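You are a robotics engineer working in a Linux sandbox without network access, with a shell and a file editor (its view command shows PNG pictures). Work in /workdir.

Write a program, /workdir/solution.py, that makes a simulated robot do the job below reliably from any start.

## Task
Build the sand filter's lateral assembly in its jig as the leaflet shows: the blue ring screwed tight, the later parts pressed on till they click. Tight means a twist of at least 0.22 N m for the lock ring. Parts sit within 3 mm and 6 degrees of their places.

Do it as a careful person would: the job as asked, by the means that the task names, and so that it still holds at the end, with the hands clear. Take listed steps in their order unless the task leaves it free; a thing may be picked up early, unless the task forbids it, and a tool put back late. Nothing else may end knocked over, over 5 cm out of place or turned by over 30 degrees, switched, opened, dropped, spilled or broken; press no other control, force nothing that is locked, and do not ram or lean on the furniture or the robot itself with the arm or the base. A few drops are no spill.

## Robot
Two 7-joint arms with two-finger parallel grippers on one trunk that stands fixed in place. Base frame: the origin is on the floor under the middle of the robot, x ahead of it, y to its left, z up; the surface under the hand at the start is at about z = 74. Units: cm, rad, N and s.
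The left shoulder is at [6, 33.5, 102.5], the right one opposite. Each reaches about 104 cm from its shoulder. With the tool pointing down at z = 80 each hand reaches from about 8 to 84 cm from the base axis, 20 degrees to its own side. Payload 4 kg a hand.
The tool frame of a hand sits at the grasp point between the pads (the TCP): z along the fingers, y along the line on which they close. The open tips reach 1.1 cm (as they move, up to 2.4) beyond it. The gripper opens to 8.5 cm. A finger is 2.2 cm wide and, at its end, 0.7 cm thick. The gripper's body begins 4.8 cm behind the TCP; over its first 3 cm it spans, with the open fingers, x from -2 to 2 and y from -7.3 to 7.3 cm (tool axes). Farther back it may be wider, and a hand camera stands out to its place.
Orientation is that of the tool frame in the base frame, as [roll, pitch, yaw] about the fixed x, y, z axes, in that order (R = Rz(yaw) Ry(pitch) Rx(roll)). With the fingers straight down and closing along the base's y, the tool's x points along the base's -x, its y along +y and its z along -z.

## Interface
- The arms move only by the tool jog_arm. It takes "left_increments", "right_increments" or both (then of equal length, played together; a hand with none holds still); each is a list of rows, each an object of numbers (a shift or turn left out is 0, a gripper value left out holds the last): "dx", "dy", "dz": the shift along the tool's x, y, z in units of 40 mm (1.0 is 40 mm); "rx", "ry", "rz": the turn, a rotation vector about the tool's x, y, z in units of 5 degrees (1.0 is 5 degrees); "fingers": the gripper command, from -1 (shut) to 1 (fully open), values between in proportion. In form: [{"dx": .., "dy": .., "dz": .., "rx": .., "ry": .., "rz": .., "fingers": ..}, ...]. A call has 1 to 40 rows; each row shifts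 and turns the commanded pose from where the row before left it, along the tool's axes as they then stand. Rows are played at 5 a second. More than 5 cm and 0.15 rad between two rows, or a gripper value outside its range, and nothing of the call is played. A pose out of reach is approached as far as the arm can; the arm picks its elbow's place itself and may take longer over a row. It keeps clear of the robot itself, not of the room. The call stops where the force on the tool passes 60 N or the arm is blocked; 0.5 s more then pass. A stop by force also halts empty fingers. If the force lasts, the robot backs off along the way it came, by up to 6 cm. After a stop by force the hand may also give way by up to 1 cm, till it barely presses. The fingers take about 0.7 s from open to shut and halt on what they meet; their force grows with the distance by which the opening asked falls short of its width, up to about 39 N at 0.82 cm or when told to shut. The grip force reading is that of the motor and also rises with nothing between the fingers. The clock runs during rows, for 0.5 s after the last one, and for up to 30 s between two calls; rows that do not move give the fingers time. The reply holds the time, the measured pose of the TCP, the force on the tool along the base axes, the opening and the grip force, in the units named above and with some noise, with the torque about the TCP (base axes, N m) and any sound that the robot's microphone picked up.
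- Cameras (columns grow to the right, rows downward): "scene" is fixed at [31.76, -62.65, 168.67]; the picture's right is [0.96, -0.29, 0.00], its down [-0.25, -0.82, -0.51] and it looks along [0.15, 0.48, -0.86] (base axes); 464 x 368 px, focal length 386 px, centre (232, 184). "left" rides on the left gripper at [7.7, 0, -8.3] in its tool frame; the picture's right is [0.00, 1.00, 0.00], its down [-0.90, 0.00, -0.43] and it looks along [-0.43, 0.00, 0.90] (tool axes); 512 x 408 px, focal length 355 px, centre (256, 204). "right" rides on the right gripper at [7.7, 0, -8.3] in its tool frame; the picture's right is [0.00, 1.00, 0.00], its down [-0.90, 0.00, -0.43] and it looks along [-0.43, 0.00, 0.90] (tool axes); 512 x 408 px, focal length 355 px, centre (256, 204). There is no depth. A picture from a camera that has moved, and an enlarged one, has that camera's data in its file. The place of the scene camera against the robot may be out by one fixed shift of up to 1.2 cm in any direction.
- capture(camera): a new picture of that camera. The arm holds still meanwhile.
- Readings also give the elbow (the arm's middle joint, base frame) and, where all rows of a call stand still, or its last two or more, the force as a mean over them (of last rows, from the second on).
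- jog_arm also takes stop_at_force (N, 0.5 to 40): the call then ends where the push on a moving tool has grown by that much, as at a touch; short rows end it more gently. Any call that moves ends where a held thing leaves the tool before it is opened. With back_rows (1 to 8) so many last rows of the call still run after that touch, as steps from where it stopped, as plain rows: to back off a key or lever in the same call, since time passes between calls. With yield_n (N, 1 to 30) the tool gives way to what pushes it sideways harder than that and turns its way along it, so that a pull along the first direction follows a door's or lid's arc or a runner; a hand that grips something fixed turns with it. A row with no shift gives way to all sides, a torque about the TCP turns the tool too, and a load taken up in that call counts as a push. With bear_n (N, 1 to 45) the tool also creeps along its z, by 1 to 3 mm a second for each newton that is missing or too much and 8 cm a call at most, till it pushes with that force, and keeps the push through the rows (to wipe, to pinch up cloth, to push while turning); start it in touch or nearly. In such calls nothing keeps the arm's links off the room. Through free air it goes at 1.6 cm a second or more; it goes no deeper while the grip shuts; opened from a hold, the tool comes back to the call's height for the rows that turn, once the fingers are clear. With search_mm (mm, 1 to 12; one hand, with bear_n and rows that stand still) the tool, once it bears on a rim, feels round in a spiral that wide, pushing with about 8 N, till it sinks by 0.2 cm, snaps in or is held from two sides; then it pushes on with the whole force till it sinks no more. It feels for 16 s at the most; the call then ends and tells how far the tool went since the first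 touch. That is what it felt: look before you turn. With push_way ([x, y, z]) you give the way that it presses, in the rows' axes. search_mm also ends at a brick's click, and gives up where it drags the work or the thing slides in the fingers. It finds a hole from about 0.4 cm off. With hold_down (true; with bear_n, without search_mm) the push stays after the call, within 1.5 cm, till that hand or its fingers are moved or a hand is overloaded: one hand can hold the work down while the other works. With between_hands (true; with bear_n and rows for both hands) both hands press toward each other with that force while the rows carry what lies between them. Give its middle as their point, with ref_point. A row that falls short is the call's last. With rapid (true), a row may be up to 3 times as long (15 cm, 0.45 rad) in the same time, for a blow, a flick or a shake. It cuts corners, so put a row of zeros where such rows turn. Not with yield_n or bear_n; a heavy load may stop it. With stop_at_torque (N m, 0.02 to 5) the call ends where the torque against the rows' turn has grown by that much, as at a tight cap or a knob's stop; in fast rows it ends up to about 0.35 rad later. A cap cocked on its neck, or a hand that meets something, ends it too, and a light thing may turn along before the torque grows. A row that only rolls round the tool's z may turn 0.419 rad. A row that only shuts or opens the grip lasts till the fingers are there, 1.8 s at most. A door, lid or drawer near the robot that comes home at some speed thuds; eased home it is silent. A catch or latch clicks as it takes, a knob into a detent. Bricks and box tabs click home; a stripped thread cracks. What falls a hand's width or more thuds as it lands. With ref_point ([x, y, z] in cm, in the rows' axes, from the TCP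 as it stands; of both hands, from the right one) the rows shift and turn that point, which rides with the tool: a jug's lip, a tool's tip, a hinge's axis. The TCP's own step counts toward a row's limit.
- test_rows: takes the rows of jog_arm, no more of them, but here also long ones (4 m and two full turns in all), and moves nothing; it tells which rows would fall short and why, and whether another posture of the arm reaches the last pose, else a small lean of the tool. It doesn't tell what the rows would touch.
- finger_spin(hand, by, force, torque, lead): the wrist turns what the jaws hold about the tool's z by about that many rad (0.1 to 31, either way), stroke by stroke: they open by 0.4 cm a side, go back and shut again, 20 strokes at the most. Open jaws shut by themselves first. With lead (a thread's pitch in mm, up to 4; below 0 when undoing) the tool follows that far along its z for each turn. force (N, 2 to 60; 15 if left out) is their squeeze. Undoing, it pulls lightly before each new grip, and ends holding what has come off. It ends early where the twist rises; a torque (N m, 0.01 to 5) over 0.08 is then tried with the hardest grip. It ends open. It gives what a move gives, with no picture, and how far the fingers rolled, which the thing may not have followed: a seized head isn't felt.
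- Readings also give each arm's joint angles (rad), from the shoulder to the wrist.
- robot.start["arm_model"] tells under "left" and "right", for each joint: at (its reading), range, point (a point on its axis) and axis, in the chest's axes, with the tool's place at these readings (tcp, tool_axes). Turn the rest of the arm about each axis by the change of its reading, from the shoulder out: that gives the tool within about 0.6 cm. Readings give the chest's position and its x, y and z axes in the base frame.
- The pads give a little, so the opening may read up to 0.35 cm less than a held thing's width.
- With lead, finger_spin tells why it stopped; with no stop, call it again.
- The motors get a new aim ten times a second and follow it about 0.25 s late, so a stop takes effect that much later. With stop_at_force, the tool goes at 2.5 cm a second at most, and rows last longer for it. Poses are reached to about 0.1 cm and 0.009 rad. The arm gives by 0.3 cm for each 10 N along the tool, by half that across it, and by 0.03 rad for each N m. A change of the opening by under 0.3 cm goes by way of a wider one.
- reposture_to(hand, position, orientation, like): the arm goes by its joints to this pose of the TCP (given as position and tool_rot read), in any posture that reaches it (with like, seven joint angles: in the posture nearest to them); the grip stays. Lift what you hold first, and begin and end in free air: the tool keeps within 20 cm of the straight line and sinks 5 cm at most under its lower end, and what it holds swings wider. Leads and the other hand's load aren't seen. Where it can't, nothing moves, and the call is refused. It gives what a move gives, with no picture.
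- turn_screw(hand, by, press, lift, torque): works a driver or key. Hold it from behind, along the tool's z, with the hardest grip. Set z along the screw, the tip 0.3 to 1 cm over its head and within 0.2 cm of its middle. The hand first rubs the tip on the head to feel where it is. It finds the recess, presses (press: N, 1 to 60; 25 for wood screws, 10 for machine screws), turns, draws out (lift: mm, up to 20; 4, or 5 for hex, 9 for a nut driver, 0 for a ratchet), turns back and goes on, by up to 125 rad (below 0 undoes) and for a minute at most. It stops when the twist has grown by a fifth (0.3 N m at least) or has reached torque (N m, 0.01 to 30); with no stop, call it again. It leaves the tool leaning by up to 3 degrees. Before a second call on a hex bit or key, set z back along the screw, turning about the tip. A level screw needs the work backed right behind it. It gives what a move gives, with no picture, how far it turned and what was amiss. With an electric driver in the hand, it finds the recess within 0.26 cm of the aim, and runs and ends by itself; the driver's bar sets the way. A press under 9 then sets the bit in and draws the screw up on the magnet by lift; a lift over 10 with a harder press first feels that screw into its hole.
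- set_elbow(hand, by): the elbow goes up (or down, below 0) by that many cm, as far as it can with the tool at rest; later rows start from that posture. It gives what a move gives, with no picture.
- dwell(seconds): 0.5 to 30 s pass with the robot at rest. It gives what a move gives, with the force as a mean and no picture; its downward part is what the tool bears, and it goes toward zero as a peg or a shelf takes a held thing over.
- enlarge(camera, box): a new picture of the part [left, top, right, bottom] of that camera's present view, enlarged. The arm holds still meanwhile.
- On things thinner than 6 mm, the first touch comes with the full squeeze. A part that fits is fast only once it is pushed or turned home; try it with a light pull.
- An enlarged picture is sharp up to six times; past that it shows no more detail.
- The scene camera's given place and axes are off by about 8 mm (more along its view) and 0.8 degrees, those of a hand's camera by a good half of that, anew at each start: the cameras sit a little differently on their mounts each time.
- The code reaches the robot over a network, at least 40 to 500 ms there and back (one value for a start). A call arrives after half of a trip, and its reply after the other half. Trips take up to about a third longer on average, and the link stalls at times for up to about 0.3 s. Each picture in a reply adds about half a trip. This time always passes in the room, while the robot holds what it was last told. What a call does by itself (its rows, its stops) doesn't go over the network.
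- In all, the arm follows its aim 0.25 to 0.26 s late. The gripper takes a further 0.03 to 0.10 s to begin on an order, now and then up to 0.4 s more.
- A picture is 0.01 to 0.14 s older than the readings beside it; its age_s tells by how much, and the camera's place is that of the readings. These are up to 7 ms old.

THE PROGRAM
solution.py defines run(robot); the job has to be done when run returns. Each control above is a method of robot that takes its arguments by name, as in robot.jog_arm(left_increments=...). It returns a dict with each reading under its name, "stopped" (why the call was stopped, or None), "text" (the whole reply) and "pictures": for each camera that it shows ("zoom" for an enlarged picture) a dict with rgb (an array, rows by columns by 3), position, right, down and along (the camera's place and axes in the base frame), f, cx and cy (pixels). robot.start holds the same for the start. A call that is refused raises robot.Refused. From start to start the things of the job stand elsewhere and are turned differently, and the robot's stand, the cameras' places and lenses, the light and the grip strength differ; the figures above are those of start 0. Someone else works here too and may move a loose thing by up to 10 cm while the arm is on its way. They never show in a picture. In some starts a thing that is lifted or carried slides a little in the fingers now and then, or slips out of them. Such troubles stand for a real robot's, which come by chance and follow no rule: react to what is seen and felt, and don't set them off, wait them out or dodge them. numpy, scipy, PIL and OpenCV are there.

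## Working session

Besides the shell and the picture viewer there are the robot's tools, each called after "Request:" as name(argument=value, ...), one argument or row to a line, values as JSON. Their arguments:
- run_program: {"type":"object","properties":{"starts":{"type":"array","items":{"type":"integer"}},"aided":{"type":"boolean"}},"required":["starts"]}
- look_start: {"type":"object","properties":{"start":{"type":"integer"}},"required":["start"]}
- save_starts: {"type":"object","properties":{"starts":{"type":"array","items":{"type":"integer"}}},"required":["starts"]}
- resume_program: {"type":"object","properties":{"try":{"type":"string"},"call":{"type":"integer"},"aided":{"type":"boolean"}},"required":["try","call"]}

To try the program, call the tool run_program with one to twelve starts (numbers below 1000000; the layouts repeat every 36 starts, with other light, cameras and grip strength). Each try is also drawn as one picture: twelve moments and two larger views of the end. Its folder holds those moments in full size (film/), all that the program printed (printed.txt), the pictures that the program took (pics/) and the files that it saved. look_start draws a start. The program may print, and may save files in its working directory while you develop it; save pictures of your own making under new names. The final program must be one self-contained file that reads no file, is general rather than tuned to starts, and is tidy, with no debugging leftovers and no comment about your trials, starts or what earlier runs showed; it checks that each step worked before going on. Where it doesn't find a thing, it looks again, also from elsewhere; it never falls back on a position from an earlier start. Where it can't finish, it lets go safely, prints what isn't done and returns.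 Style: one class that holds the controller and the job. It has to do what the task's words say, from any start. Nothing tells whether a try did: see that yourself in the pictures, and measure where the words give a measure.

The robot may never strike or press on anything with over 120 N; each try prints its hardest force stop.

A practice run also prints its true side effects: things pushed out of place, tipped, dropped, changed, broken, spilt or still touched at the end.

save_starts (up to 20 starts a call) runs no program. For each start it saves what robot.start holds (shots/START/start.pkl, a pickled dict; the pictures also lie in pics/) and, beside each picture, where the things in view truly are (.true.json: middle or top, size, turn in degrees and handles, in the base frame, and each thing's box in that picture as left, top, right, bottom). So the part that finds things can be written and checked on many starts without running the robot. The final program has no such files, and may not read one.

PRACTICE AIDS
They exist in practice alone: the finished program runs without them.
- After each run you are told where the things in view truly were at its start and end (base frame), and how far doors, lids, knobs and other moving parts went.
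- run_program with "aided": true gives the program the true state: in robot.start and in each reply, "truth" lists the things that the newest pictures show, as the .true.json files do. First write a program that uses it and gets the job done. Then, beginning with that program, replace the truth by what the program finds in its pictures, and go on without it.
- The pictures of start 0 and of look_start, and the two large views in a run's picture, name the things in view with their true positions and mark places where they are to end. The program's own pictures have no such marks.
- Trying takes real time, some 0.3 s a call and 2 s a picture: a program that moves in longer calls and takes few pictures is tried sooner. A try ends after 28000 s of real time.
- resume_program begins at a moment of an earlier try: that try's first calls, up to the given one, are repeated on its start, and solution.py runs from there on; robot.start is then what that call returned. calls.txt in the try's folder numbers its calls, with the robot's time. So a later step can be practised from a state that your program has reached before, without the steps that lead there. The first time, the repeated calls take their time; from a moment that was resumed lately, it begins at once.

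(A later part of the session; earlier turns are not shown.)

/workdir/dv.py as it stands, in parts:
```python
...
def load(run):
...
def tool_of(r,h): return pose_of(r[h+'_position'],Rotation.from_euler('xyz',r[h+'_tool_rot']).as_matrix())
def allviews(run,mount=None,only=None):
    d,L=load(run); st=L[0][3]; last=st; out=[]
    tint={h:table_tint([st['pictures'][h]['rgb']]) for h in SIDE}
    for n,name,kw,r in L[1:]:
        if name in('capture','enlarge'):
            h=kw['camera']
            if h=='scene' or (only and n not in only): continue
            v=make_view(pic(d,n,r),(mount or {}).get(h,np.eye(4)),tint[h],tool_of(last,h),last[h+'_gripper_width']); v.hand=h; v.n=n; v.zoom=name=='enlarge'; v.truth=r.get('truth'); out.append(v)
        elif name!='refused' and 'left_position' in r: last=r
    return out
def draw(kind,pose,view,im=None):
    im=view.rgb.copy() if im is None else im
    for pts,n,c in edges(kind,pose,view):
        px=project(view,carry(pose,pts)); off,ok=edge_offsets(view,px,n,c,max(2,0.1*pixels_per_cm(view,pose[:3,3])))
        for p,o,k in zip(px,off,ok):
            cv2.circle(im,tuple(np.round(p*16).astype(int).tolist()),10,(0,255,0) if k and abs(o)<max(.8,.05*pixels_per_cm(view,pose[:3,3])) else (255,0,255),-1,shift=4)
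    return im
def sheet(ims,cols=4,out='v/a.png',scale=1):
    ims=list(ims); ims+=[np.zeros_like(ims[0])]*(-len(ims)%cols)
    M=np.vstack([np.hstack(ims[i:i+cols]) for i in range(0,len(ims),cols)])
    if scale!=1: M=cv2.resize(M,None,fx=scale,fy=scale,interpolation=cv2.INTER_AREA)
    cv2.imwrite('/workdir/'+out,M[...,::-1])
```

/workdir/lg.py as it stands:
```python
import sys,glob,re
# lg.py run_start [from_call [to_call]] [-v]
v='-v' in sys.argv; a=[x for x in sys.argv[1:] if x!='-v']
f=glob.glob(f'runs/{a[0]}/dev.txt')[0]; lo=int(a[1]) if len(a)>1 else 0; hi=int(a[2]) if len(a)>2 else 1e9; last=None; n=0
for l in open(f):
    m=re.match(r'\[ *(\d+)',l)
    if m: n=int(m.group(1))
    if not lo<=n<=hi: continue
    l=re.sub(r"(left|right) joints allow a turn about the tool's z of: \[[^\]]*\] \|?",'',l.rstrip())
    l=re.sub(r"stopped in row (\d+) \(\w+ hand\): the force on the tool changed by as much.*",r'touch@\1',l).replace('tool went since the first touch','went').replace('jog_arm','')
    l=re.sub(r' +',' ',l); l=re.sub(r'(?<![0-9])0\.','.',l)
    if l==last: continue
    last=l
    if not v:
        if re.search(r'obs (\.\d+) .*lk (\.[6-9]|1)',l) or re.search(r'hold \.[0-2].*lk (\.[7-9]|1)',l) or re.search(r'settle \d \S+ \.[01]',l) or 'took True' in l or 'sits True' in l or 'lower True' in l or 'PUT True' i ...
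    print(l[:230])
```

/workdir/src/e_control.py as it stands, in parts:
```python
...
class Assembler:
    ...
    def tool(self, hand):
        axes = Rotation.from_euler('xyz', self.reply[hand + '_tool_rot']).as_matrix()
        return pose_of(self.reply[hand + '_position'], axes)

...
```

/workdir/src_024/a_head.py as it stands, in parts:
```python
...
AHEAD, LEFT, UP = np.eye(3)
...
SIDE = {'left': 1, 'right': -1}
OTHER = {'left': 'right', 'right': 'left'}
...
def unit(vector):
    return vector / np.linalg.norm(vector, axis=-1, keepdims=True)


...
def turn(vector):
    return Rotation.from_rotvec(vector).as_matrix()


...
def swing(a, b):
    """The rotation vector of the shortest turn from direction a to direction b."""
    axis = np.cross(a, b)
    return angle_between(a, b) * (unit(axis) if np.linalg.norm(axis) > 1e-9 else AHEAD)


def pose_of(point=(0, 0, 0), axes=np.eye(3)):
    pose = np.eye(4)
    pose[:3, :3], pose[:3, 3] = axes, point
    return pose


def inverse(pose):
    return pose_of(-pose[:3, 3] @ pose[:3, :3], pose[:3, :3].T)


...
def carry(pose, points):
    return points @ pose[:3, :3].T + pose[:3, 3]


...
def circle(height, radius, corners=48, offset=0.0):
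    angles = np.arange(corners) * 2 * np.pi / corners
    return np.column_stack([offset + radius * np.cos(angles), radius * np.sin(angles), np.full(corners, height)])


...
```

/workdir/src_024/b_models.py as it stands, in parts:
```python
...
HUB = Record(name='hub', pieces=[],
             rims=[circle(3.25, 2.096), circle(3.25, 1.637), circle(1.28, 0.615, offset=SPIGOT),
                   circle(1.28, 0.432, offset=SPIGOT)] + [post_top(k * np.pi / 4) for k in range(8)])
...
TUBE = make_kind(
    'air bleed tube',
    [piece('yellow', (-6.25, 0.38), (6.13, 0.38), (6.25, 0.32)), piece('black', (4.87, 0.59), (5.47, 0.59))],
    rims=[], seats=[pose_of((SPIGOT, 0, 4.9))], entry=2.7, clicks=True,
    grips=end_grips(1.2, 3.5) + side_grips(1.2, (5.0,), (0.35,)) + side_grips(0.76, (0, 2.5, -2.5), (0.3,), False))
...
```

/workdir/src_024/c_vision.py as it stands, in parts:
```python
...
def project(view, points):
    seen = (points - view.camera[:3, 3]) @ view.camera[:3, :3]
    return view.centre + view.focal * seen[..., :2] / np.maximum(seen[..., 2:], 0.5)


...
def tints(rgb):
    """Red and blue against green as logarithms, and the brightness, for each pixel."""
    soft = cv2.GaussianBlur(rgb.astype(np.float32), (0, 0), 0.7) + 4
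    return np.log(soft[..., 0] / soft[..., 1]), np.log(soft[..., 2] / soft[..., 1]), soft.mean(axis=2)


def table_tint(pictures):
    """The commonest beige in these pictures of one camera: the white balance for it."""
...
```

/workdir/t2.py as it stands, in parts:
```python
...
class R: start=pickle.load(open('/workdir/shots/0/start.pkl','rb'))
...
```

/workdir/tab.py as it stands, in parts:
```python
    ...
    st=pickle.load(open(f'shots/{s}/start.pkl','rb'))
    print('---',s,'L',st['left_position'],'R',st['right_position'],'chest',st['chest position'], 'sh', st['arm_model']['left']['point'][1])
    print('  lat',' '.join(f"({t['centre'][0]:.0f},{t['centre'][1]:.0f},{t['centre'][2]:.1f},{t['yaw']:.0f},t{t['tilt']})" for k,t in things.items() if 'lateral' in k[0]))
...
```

View /workdir/v/a.png

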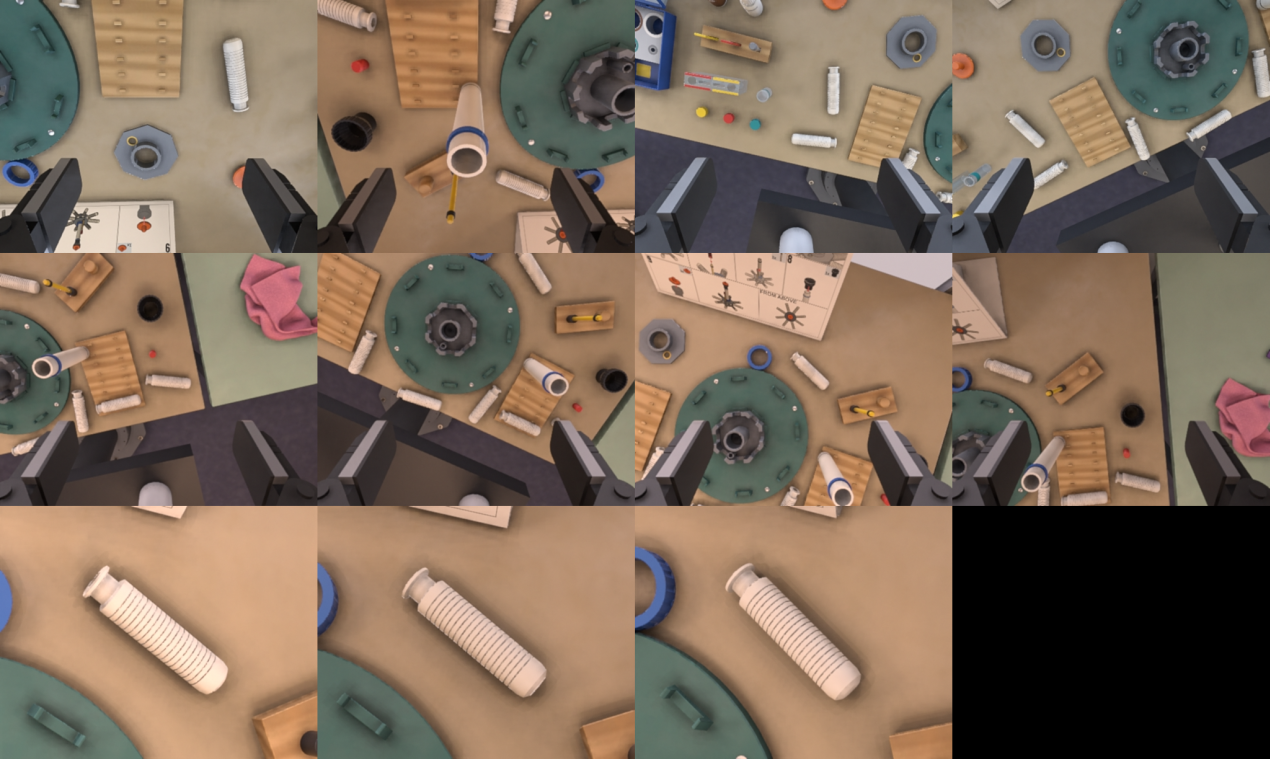

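```bash
cd /workdir && ls shots | tr '\n' ' '; python3 - <<'EOF'
from dv import *
d,L=load('024_start46'); last=None; pos=None
for n,name,kw,r in L:
    if 'right_position' in r: pos=(r['left_position'],r['right_position'])
    for t in r.get('truth') or []:
        if 'screen' in t['name'] and (last is None or np.linalg.norm(np.subtract(t['centre'],last))>.25):
            last=t['centre']; print(n,last,pos,'prev seen',globals().get('ps'))
        if 'screen' in t['name']: ps=n
EOF
python3 lg.py 024_start46 0 513 | grep -v "inspect" | cut -c1-170 | head -60
```

```text
0 1 10 11 12 13 14 15 16 17 18 19 2 3 4 5 6 7 8 9 0 [51.0, -12.5, 75.3] ([49.81, 44.96, 106.03], [45.09, -9.0, 110.58]) prev seen None
430 [53.5, -12.5, 74.8] ([33.97, 55.66, 108.48], [50.12, 4.76, 95.94]) prev seen 429
[ 0 0] UNTANGLE [.119, .374, .579, 1.4, -.202, 1.429, -2.683]
[ 2 3] UNTANGLE [.311, .377, -.375, 1.225, .136, 1.562, 2.478]
[ 4 5] SURVEY
[ 41 107] cal right True (54.53,4.48,78.54) 179.99 (.19,.14,-.78)
[ 60 164] cal left True (54.54,4.43,78.48) -179.83 (.23,-.71,-.37)
[ 85 237] stock shie(41,49,75.5) cup(63,-33,76.5) stan(85,-38,75.5) scre(51,-13,75.4) tube(71,-22,82.1) ring(69,43,74.6) cove(67,24,74.9) late(40,-36,75.2) late(56,43,75.
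[ 85 237] TAKE lateral left (56.15,43.28,75.23) cost 1.1 tilt 1/0 -> (3.72,-8.99,-1.35)
[ 96 279] hold .31 (-.09,.01,1.90) (-1.00,.00,-.02) lk .82 err(-.04,-.07,-.03)
[105 293] TAKE lateral left (57.10,52.99,75.50) cost 1.2 tilt 3/0 -> (-3.72,-8.99,-1.35)
[120 326] TAKE lateral left (50.97,29.91,76.20) cost 1.1 tilt 1/0 -> (-8.99,-3.72,-1.35)
[137 363] TAKE lateral left (39.35,19.25,75.82) cost 1.2 tilt 9/0 -> (8.99,3.72,-1.35)
[155 394] TAKE lateral right (53.15,-41.81,75.34) cost 1.7 tilt 1/0 -> (3.72,8.99,-1.35)
[173 436] TAKE lateral right (67.16,-14.68,75.33) cost 1.2 tilt 1/0 -> (-8.99,3.72,-1.35)
[193 468] TAKE lateral right (39.80,-35.58,75.24) cost 1.6 tilt 8/0 -> (8.99,-3.72,-1.35)
[214 501] TAKE lateral right (38.20,-4.82,75.22) cost 2.8 tilt 30/31 -> (-3.72,8.99,-1.35)
[231 530] REVIEW
[237 543] TAKE hub cover left (67.19,23.85,74.87) cost .7 tilt 0/0 -> (.00,.00,1.20)
[252 582] TAKE lock ring left (69.34,42.72,74.59) cost .8 tilt 8/10 -> (.00,.00,3.80)
[272 622] ~ finger_spin fingers rolled: 7.994 | strokes: 4
[273 656] ~ finger_spin fingers rolled: 7.994 | strokes: 5
[274 700] ~ finger_spin fingers rolled: 2.496 | strokes: 3 | stopped: the twist at the wrist rose to the torque asked for
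[281 732] TIGHTEN True
[281 732] TAKE air bleed tube right (71.04,-22.18,82.08) cost .8 tilt 0/0 -> (3.70,.00,4.90)
[294 765] hold .46 (-.32,-.06,6.07) (.02,.01,-1.00) lk .66 err(.27,-.42,-.21)
[338 841] lower False (-.23,-.09,1.82)
[342 846] hold .54 (-.12,-.09,6.15) (-.03,.02,-1.00) lk .81 err(.24,-.44,-.32)
[345 847] hold .12 (-.09,-.09,6.07) (-.02,.02,-1.00) lk .69 err(.21,-.42,-.18)
[386 918] lower False (-.17,-.17,1.89)
[390 923] hold .54 (.13,-.09,6.10) (-.07,.02,-1.00) lk .77 err(.30,-.41,-.22)
[426 984] lower False (-.31,-.19,1.93)
[427 987] PUT False
[427 987] PUT_AWAY
[431 994] obs None (50.59,4.41,85.37) lk .39 err(-1.41,15.41,9.77)
[431 994] FIND_AGAIN air bleed tube (50.59,4.41,85.37)
[449 1026] stock shie(41,49,75.5) cup(63,-33,76.5) stan(85,-38,75.5) scre(54,-12,74.8) tube(52,-11,75.7)
[449 1026] TAKE air bleed tube right (52.06,-11.02,75.69) cost 23.2 tilt 14/15 -> (-8.39,25.20,-3.93)
[463 1062] hold .07 (-2.49,-.05,2.84) (.97,.00,-.25) lk .67 err(-.06,-.04,.12)
[467 1069] lower False (.04,.11,.02)
[470 1073] TAKE air bleed tube right (63.02,-20.62,74.56) cost 4.8 tilt 13/75 -> (3.70,.00,4.90)
[480 1094] hold .46 (5.06,-.01,2.93) (-.96,-.00,-.28) lk .73 err(.17,-.28,-.02)
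[513 1140] TAKE bleed screen right (53.51,-12.50,74.82) cost 24.7 tilt 43/45 -> (3.70,.00,11.70)
```

Request:
save_starts(
  starts=[72,73,74,75,76,77,78,79,80,81,82,83,84,85,86,87,88,89,90,91],
)

```text
shots/72: start.pkl, pics/000_scene.true.json, pics/000_right.true.json, pics/000_left.true.json
shots/73: start.pkl, pics/000_scene.true.json, pics/000_right.true.json, pics/000_left.true.json
shots/74: start.pkl, pics/000_scene.true.json, pics/000_right.true.json, pics/000_left.true.json
shots/75: start.pkl, pics/000_scene.true.json, pics/000_right.true.json, pics/000_left.true.json
shots/76: start.pkl, pics/000_scene.true.json, pics/000_right.true.json, pics/000_left.true.json
shots/77: start.pkl, pics/000_scene.true.json, pics/000_right.true.json, pics/000_left.true.json
shots/78: start.pkl, pics/000_scene.true.json, pics/000_right.true.json, pics/000_left.true.json
shots/79: start.pkl, pics/000_scene.true.json, pics/000_right.true.json, pics/000_left.true.json
shots/80: start.pkl, pics/000_scene.true.json, pics/000_right.true.json, pics/000_left.true.json
shots/81: start.pkl, pics/000_scene.true.json, pics/000_right.true.json, pics/000_left.true.json
shots/82: start.pkl, pics/000_scene.true.json, pics/000_right.true.json, pics/000_left.true.json
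shots/83: start.pkl, pics/000_scene.true.json, pics/000_right.true.json, pics/000_left.true.json
shots/84: start.pkl, pics/000_scene.true.json, pics/000_right.true.json, pics/000_left.true.json
shots/85: start.pkl, pics/000_scene.true.json, pics/000_right.true.json, pics/000_left.true.json
shots/86: start.pkl, pics/000_scene.true.json, pics/000_right.true.json, pics/000_left.true.json
shots/87: start.pkl, pics/000_scene.true.json, pics/000_right.true.json, pics/000_left.true.json
shots/88: start.pkl, pics/000_scene.true.json, pics/000_right.true.json, pics/000_left.true.json
shots/89: start.pkl, pics/000_scene.true.json, pics/000_right.true.json, pics/000_left.true.json
shots/90: start.pkl, pics/000_scene.true.json, pics/000_right.true.json, pics/000_left.true.json
shots/91: start.pkl, pics/000_scene.true.json, pics/000_right.true.json, pics/000_left.true.json
```

```bash
cd /workdir && python3 lg.py 024_start46 281 346 -v | grep -v "touch@" | cut -c1-170 | head -40; cat > t42.py <<'EOF'
from dv import *
import re
run='024_start46'; d,L=load(run); cal=pickle.load(open(d+'/cal.pkl','rb'))
vs=allviews(run,cal['mount'],range(288,346)); print([(v.n,v.hand) for v in vs])
holds=[(int(m[1]),np.array(eval(m[2])),np.array(eval(m[3]))) for m in re.finditer(r'\[ *(\d+) +\d+\] +hold \S+ (\S+) (\S+)',open(d+'/dev.txt').read())]
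ims=[]
for n,p,ax in holds:
    own=[v for v in vs if v.n==n]
    if not own: continue
    pose=own[0].tool@pose_of(p,turn(swing(UP,unit(ax))))
    for v in vs:
        if v.n in (n-1,n): ims.append(draw(TUBE,pose,v))
sheet(ims[:8],4,scale=.8)
EOF
python3 t42.py
```

```text
[281 732] inspect lock ring True was .87 (54.52,4.40,81.34) (.00,.00,1.00) lk 1.00 err(.02,-.10,-.06)
[281 732] sits True (-.01,-.03,-.04) .1
[281 732] TIGHTEN True
[281 732] TAKE air bleed tube right (71.04,-22.18,82.08) cost .8 tilt 0/0 -> (3.70,.00,4.90)
[285 752] obs .2 (71.06,-22.28,81.99) lk .92 err(.06,-.18,-.01)
[288 758] settle 2 .14 .05
[289 758] obs .11 (71.08,-22.34,81.93) lk .92 err(.08,-.24,-.07)
[290 759] took True w 1.19
[294 765] hold .46 (-.32,-.06,6.07) (.02,.01,-1.00) lk .66 err(.27,-.42,-.21)
[297 767] hold .09 (-.34,-.04,6.13) (.02,.01,-1.00) lk .73 err(.25,-.36,-.25)
[301 774] settle 3 .11 .1
[306 784] settle 1 .1 .06
[311 790] settle 3 .15 .04
[314 796] settle 1 .08 .07
[323 814] settle 1 .1 .06
[326 820] settle 1 .09 .04
[331 827] settle 3 .08 .1
[335 834] settle 2 .11 .07
[338 841] lower False (-.23,-.09,1.82)
[342 846] hold .54 (-.12,-.09,6.15) (-.03,.02,-1.00) lk .81 err(.24,-.44,-.32)
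[345 847] hold .12 (-.09,-.09,6.07) (-.02,.02,-1.00) lk .69 err(.21,-.42,-.18)
[(289, 'right'), (293, 'left'), (294, 'right'), (296, 'left'), (297, 'right'), (341, 'left'), (342, 'right'), (344, 'left'), (345, 'right')]
```

View /workdir/v/a.png

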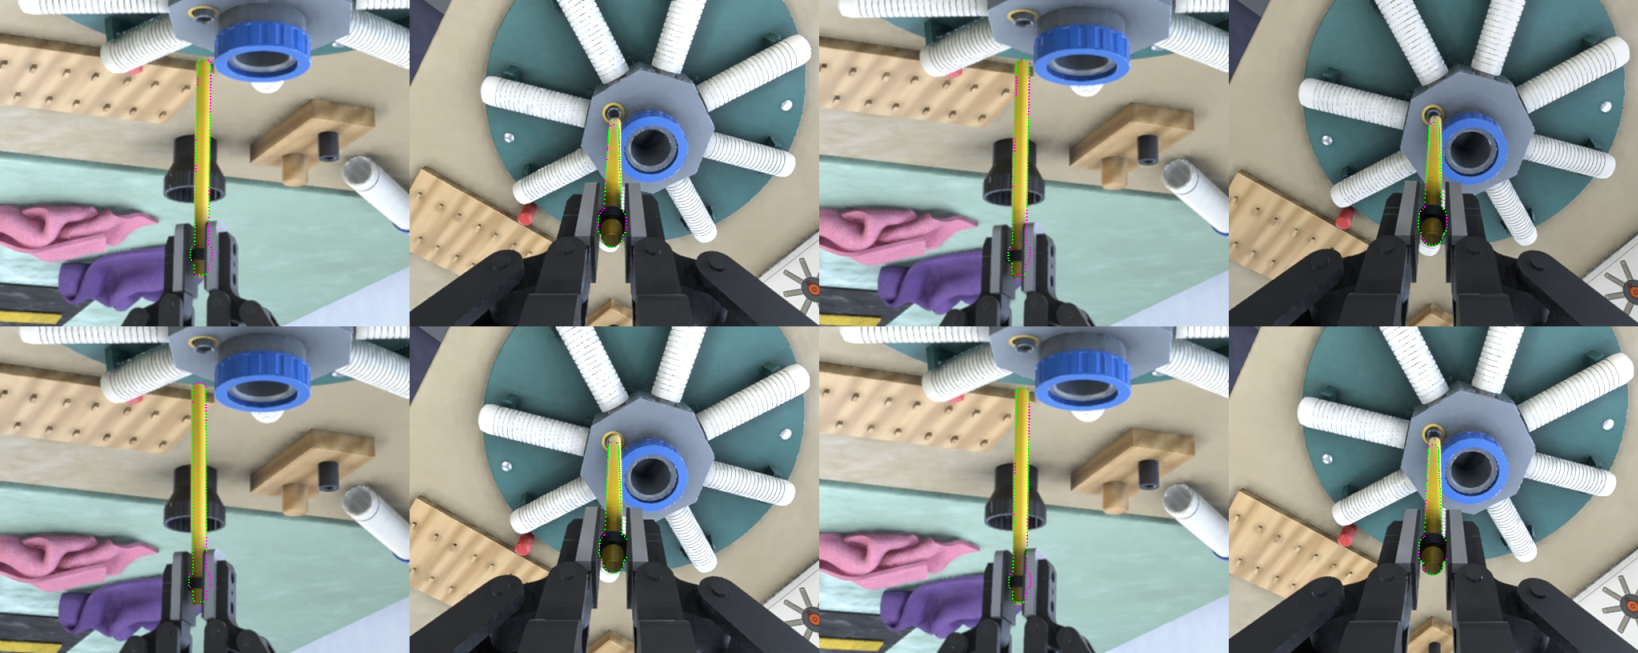

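```bash
cd /workdir && cat >> t42.py <<'EOF'
ims=[]
for n,p,ax in holds:
    own=[v for v in vs if v.n==n]
    if not own: continue
    T=own[0].tool; pose=T@pose_of(p,turn(swing(UP,unit(ax))))
    tr=[t for t in own[0].truth if 'bleed tube' in t['name']][0]
    print(n,T[:3,3],T[:3,0],'true in tool',carry(inverse(T),np.array(tr['centre'])),tr, 'spigot',carry(inverse(T),carry(cal['hub']['right'],np.array([3.7,0,1.28]))))
    for v in vs:
        if v.n in (n-1,n):
            tip=carry(pose,-6.25*UP); px=project(v,tip).astype(int); big=cv2.resize(v.rgb,None,fx=4,fy=4,interpolation=cv2.INTER_CUBIC)
            for c,col in ((circle(-6.25,.38,16),(255,0,0)),):
                for q in project(v,carry(pose,c)): cv2.circle(big,tuple(((q+.5)*4).astype(int).tolist()),2,col,-1)
            for q in project(v,carry(cal['hub'][v.hand],HUB.rims[2][::3])): cv2.circle(big,tuple(((q+.5)*4).astype(int).tolist()),2,(0,255,255),-1)
            big=np.pad(big,((200,200),(200,200),(0,0))); ims.append(big[px[1]*4-80:px[1]*4+320,px[0]*4:px[0]*4+400] if px[1]>20 else big[px[1]*4:px[1]*4+400,px[0]*4:px[0]*4+400])
sheet(ims[:8],4)
EOF
python3 t42.py
```

```text
[(289, 'right'), (293, 'left'), (294, 'right'), (296, 'left'), (297, 'right'), (341, 'left'), (342, 'right'), (344, 'left'), (345, 'right')]
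294 [50.83  4.55 94.76] [-0.608  0.794  0.003] true in tool [ 0.181 -0.021  5.861] {'name': 'air bleed tube', 'centre': [50.7, 4.7, 88.9], 'size': [1.2, 1.2, 12.5], 'yaw': -63.0, 'tilt': 1, 'foot_top_z': [82.6, 95.1]} spigot [-0.097 -0.063 14.941]
297 [50.69  4.62 94.68] [-0.608  0.794  0.017] true in tool [ 0.098 -0.024  5.883] {'name': 'air bleed tube', 'centre': [50.6, 4.8, 88.8], 'size': [1.2, 1.2, 12.5], 'yaw': -63.0, 'tilt': 2, 'foot_top_z': [82.5, 95.1]} spigot [-0.445 -0.128 14.856]
342 [50.64  4.67 94.73] [-0.612  0.791  0.018] true in tool [ 0.382 -0.006  5.838] {'name': 'air bleed tube', 'centre': [50.4, 5.1, 88.9], 'size': [1.2, 1.2, 12.5], 'yaw': -64.0, 'tilt': 5, 'foot_top_z': [82.6, 95.2]} spigot [-0.531 -0.166 14.903]
345 [50.63  4.63 94.78] [-0.603  0.797 -0.035] true in tool [0.359 0.005 5.872] {'name': 'air bleed tube', 'centre': [50.6, 4.8, 88.9], 'size': [1.2, 1.2, 12.5], 'yaw': -65.0, 'tilt': 2, 'foot_top_z': [82.6, 95.2]} spigot [ 0.287 -0.116 14.96 ]
```

View /workdir/v/a.png

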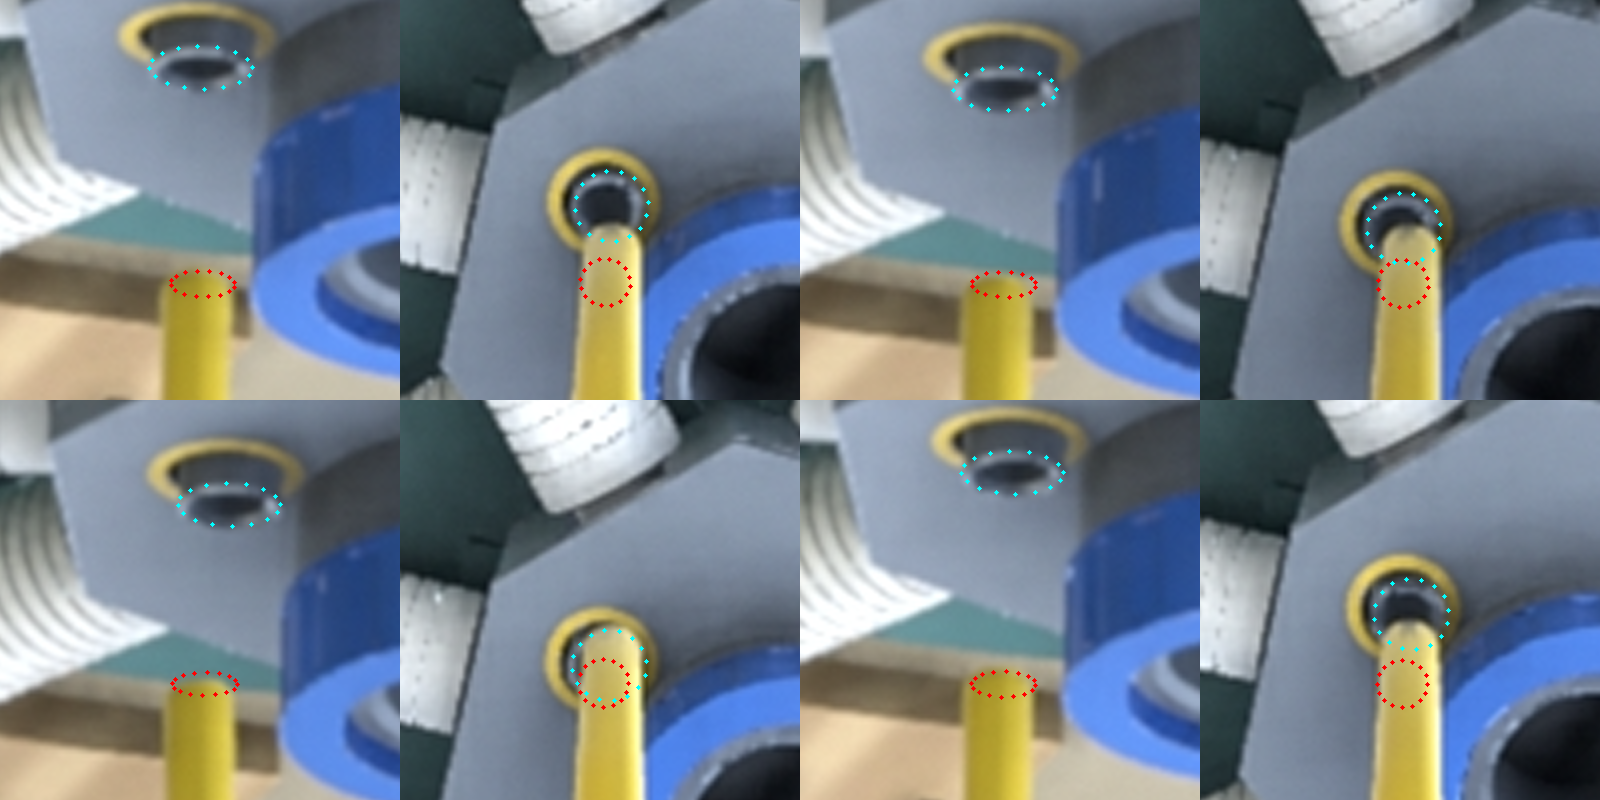

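```bash
cd /workdir && cat > t43.py <<'EOF'
from dv import *
import re
rows={}
for d in sorted(glob.glob('runs/02[1-4]_*')):
    if d.endswith('72'): continue
    _,L=load(d[5:]); R={}; last=None
    for n,name,kw,r in L:
        if 'left_position' in r: last=r
        R[n]=last
    kind=None; hold=None
    for l in open(d+'/dev.txt'):
        m=re.match(r'\[ *(\d+) +\d+\] +TAKE (.*) (left|right) .*tilt (\d+)/(\d+) -> (\S+)',l)
        if m: kind,hand,tilt=m[2],m[3],int(m[5]); hold=None; seat=m[6].startswith(('(3.70,0.00','(0.00,0.00'))
        m=re.match(r'\[ *(\d+) +\d+\] +hold .*lk (\S+).* err(\S+)',l)
        if m: hold=(int(m[1]),np.array(eval(m[3])),float(m[2]))
        m=re.match(r'\[ *(\d+) +\d+\] +lower (\w+)',l)
        if m and hold and kind not in('lateral','hub cover') and seat and tilt<35:
            r=R[hold[0]]; T=tool_of(r,hand); v=(T-tool_of(r,OTHER[hand]))[:3,3]; v[2]=0; x=T[:3,0]*[1,1,0]
            e=hold[1]@T[:3,:3]; rows.setdefault(kind,[]).append((round(np.degrees(np.arcsin(abs(unit(v)@unit(x))))),round(e[0],2),int(m[1])-hold[0],m[2][0])); hold=None
for k,v in rows.items(): print(k,'(angle off side-on, err x, calls)',' '.join(f'{a}:{e:.2f}/{c}{"" if o=="T" else "F"}' for a,e,c,o in sorted(v)))
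EOF
python3 t43.py
```

```text
lock ring (angle off side-on, err x, calls) 0:0.08/5 2:-0.06/3 11:0.01/3 20:0.05/3 24:0.02/3 27:0.01/3 28:-0.05/5 32:-0.05/5 37:-0.03/3 38:-0.03/3 44:0.01/4 45:0.13/4 47:0.05/3 47:0.06/5 49:0.04/3 51:-0.07/2 51:-0.06/3 53:0.10/2 58:0.09/5 64:0.06/4 65:0.01/3 72:0.02/2 76:-0.02/5 78:-0.09/5 86:-0.11/2
air bleed tube (angle off side-on, err x, calls) 2:-0.06/8 3:0.02/2 5:0.04/4 15:0.09/3 17:-0.02/5 25:-0.07/2 25:0.04/3 27:-0.06/2 42:0.02/5 42:0.05/4 46:-0.02/2 53:0.03/2 54:0.04/5 54:0.05/5 56:0.15/3 67:-0.20/4 68:0.02/2 69:-0.00/8 71:-0.46/41F 71:-0.44/41F 71:-0.42/33F 78:-0.37/36F 78:0.13/3 78:0.19/3 79:-0.08/4 84:-0.18/5F 84:-0.16/6F 84:-0.00/2
bleed screen (angle off side-on, err x, calls) 10:0.00/4 19:0.02/5 20:0.04/5 26:-0.05/5 28:0.05/5 30:-0.03/2 31:-0.04/5 49:-0.08/2 58:0.00/13 67:-0.11/5 67:0.05/4 72:0.03/2 72:0.04/3 74:-0.03/3 75:-0.10/4 83:-0.01/3 85:-0.05/8
standpipe (angle off side-on, err x, calls) 1:0.01/5 2:0.03/4 11:-0.04/5 12:0.04/5 14:-0.08/4 15:0.01/4 16:-0.03/2 17:0.06/5 26:-0.01/2 27:0.03/5 28:-0.02/3 31:-0.03/3 31:0.01/2 42:-0.04/5 49:0.01/2 60:-0.01/5 69:-0.09/5
diffuser cup (angle off side-on, err x, calls) 0:0.01/4 0:0.04/3 2:-0.05/3 7:0.00/2 15:0.02/3 21:-0.06/5 25:0.01/3 30:0.02/5 33:-0.01/5 37:-0.06/4 52:0.01/5 56:-0.01/4 57:-0.04/3 84:-0.01/4 84:0.08/4 85:-0.03/6 86:-0.08/3
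sand shield (angle off side-on, err x, calls) 1:-0.04/3 4:0.02/3 12:0.03/4 16:0.00/5 26:0.06/3 27:-0.04/3 28:0.04/2 30:-0.07/5 30:-0.04/5 37:0.00/5 41:0.08/5 43:-0.06/3 54:0.07/3 62:-0.01/2 63:0.00/5 67:0.09/4 72:0.06/2 75:-0.01/3 87:0.05/2
```

Request:
save_starts(
  starts=[108,109,110,111,112,113,114,115,116,117,118,119,120,121,122,123,124,125,126,127],
)

```text
shots/108: start.pkl, pics/000_scene.true.json, pics/000_right.true.json, pics/000_left.true.json
shots/109: start.pkl, pics/000_scene.true.json, pics/000_right.true.json, pics/000_left.true.json
shots/110: start.pkl, pics/000_scene.true.json, pics/000_right.true.json, pics/000_left.true.json
shots/111: start.pkl, pics/000_scene.true.json, pics/000_right.true.json, pics/000_left.true.json
shots/112: start.pkl, pics/000_scene.true.json, pics/000_right.true.json, pics/000_left.true.json
shots/113: start.pkl, pics/000_scene.true.json, pics/000_right.true.json, pics/000_left.true.json
shots/114: start.pkl, pics/000_scene.true.json, pics/000_right.true.json, pics/000_left.true.json
shots/115: start.pkl, pics/000_scene.true.json, pics/000_right.true.json, pics/000_left.true.json
shots/116: start.pkl, pics/000_scene.true.json, pics/000_right.true.json, pics/000_left.true.json
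shots/117: start.pkl, pics/000_scene.true.json, pics/000_right.true.json, pics/000_left.true.json
shots/118: start.pkl, pics/000_scene.true.json, pics/000_right.true.json, pics/000_left.true.json
shots/119: start.pkl, pics/000_scene.true.json, pics/000_right.true.json, pics/000_left.true.json
shots/120: start.pkl, pics/000_scene.true.json, pics/000_right.true.json, pics/000_left.true.json
shots/121: start.pkl, pics/000_scene.true.json, pics/000_right.true.json, pics/000_left.true.json
shots/122: start.pkl, pics/000_scene.true.json, pics/000_right.true.json, pics/000_left.true.json
shots/123: start.pkl, pics/000_scene.true.json, pics/000_right.true.json, pics/000_left.true.json
shots/124: start.pkl, pics/000_scene.true.json, pics/000_right.true.json, pics/000_left.true.json
shots/125: start.pkl, pics/000_scene.true.json, pics/000_right.true.json, pics/000_left.true.json
shots/126: start.pkl, pics/000_scene.true.json, pics/000_right.true.json, pics/000_left.true.json
shots/127: start.pkl, pics/000_scene.true.json, pics/000_right.true.json, pics/000_left.true.json
```

```bash
cd /workdir && cat > t44.py <<'EOF'
from dv import *
def tint2(pictures):
    red, blue, light = (np.concatenate([x.ravel() for x in band]) for band in zip(*map(tints, pictures)))
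    lit = (light > 35) & (light < 225)
    counts = np.histogram2d(red[lit], blue[lit], 200, [(-1, 1)] * 2)[0]
    green = np.roll(cv2.GaussianBlur(counts, (0, 0), 7), (50, -17), axis=(0, 1))
    merit = cv2.GaussianBlur(counts, (0, 0), 2.5) * green
    tint = np.array(np.unravel_index(merit.argmax(), merit.shape)) / 100 - 1
    for radius in (0.04, 0.03):
        near = lit & (np.hypot(red - tint[0], blue - tint[1]) < radius)
        tint = np.array([np.median(red[near]), np.median(blue[near])])
    return tint
if __name__=='__main__':
    out=[]
    for s in sorted(map(int,os.listdir('shots'))):
        st=pickle.load(open(f'shots/{s}/start.pkl','rb'))
        for h in SIDE:
            rgb=np.asarray(st['pictures'][h]['rgb']); a=table_tint([rgb]); b=tint2([rgb]); r,bl,l=tints(rgb); r-=b[0]; bl-=b[1]
            tb=(abs(r)<.04)&(abs(bl)<.04); g=(r<-.28)&(bl>0)&(bl<.35)&(l>30)
            out.append((s,h,a,b,np.median(l[tb]),tb.mean(),np.median(r[g]),np.median(bl[g]),np.median(l[g])/np.median(l[tb]),g.mean(),rgb))
    B=np.array([o[3] for o in out]); print('tint',B.mean(0),B.std(0),B.min(0),B.max(0))
    X=np.array([o[4:10] for o in out]); print(np.nanpercentile(X,[0,2,10,50,90,98,100],axis=0))
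    for o in out:
        if np.linalg.norm(o[2]-o[3])>.02: print(o[:4],np.round(o[4:10],2))
    ext=sorted(set(list(np.argsort(B[:,0])[[0,1,-1,-2]])+list(np.argsort(B[:,1])[[0,1,-1,-2]])+list(np.argsort(X[:,0])[[0,1,-1,-2]])))
    print([(out[i][0],out[i][1]) for i in ext]); sheet([out[i][10] for i in ext],4,scale=.6)
EOF
python3 t44.py
```

```text
tint [ 0.078 -0.15 ] [0.075 0.053] [-0.017 -0.516] [ 0.631 -0.066]
[[111.679   0.004  -0.512   0.14    0.602   0.001]
 [120.383   0.255  -0.469   0.141   0.606   0.033]
 [134.712   0.294  -0.447   0.144   0.627   0.089]
 [151.432   0.367  -0.426   0.161   0.701   0.155]
 [172.84    0.519  -0.411   0.175   0.755   0.227]
 [179.752   0.586  -0.402   0.189   0.787   0.262]
 [185.344   0.627  -0.398   0.326   1.121   0.733]]
(72, 'right', array([ 0.189, -0.129], dtype=float32), array([ 0.25, -0.27], dtype=float32)) [122.25   0.33  -0.42   0.17   0.75   0.19]
(75, 'left', array([ 0.045, -0.149], dtype=float32), array([ 0.557, -0.451], dtype=float32)) [138.22   0.    -0.51   0.3    1.12   0.73]
(116, 'left', array([ 0.104, -0.154], dtype=float32), array([ 0.631, -0.516], dtype=float32)) [142.75   0.    -0.51   0.33   0.97   0.23]
[(4, 'right'), (13, 'right'), (19, 'right'), (75, 'left'), (86, 'left'), (88, 'left'), (109, 'left'), (116, 'left'), (119, 'left')]
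```

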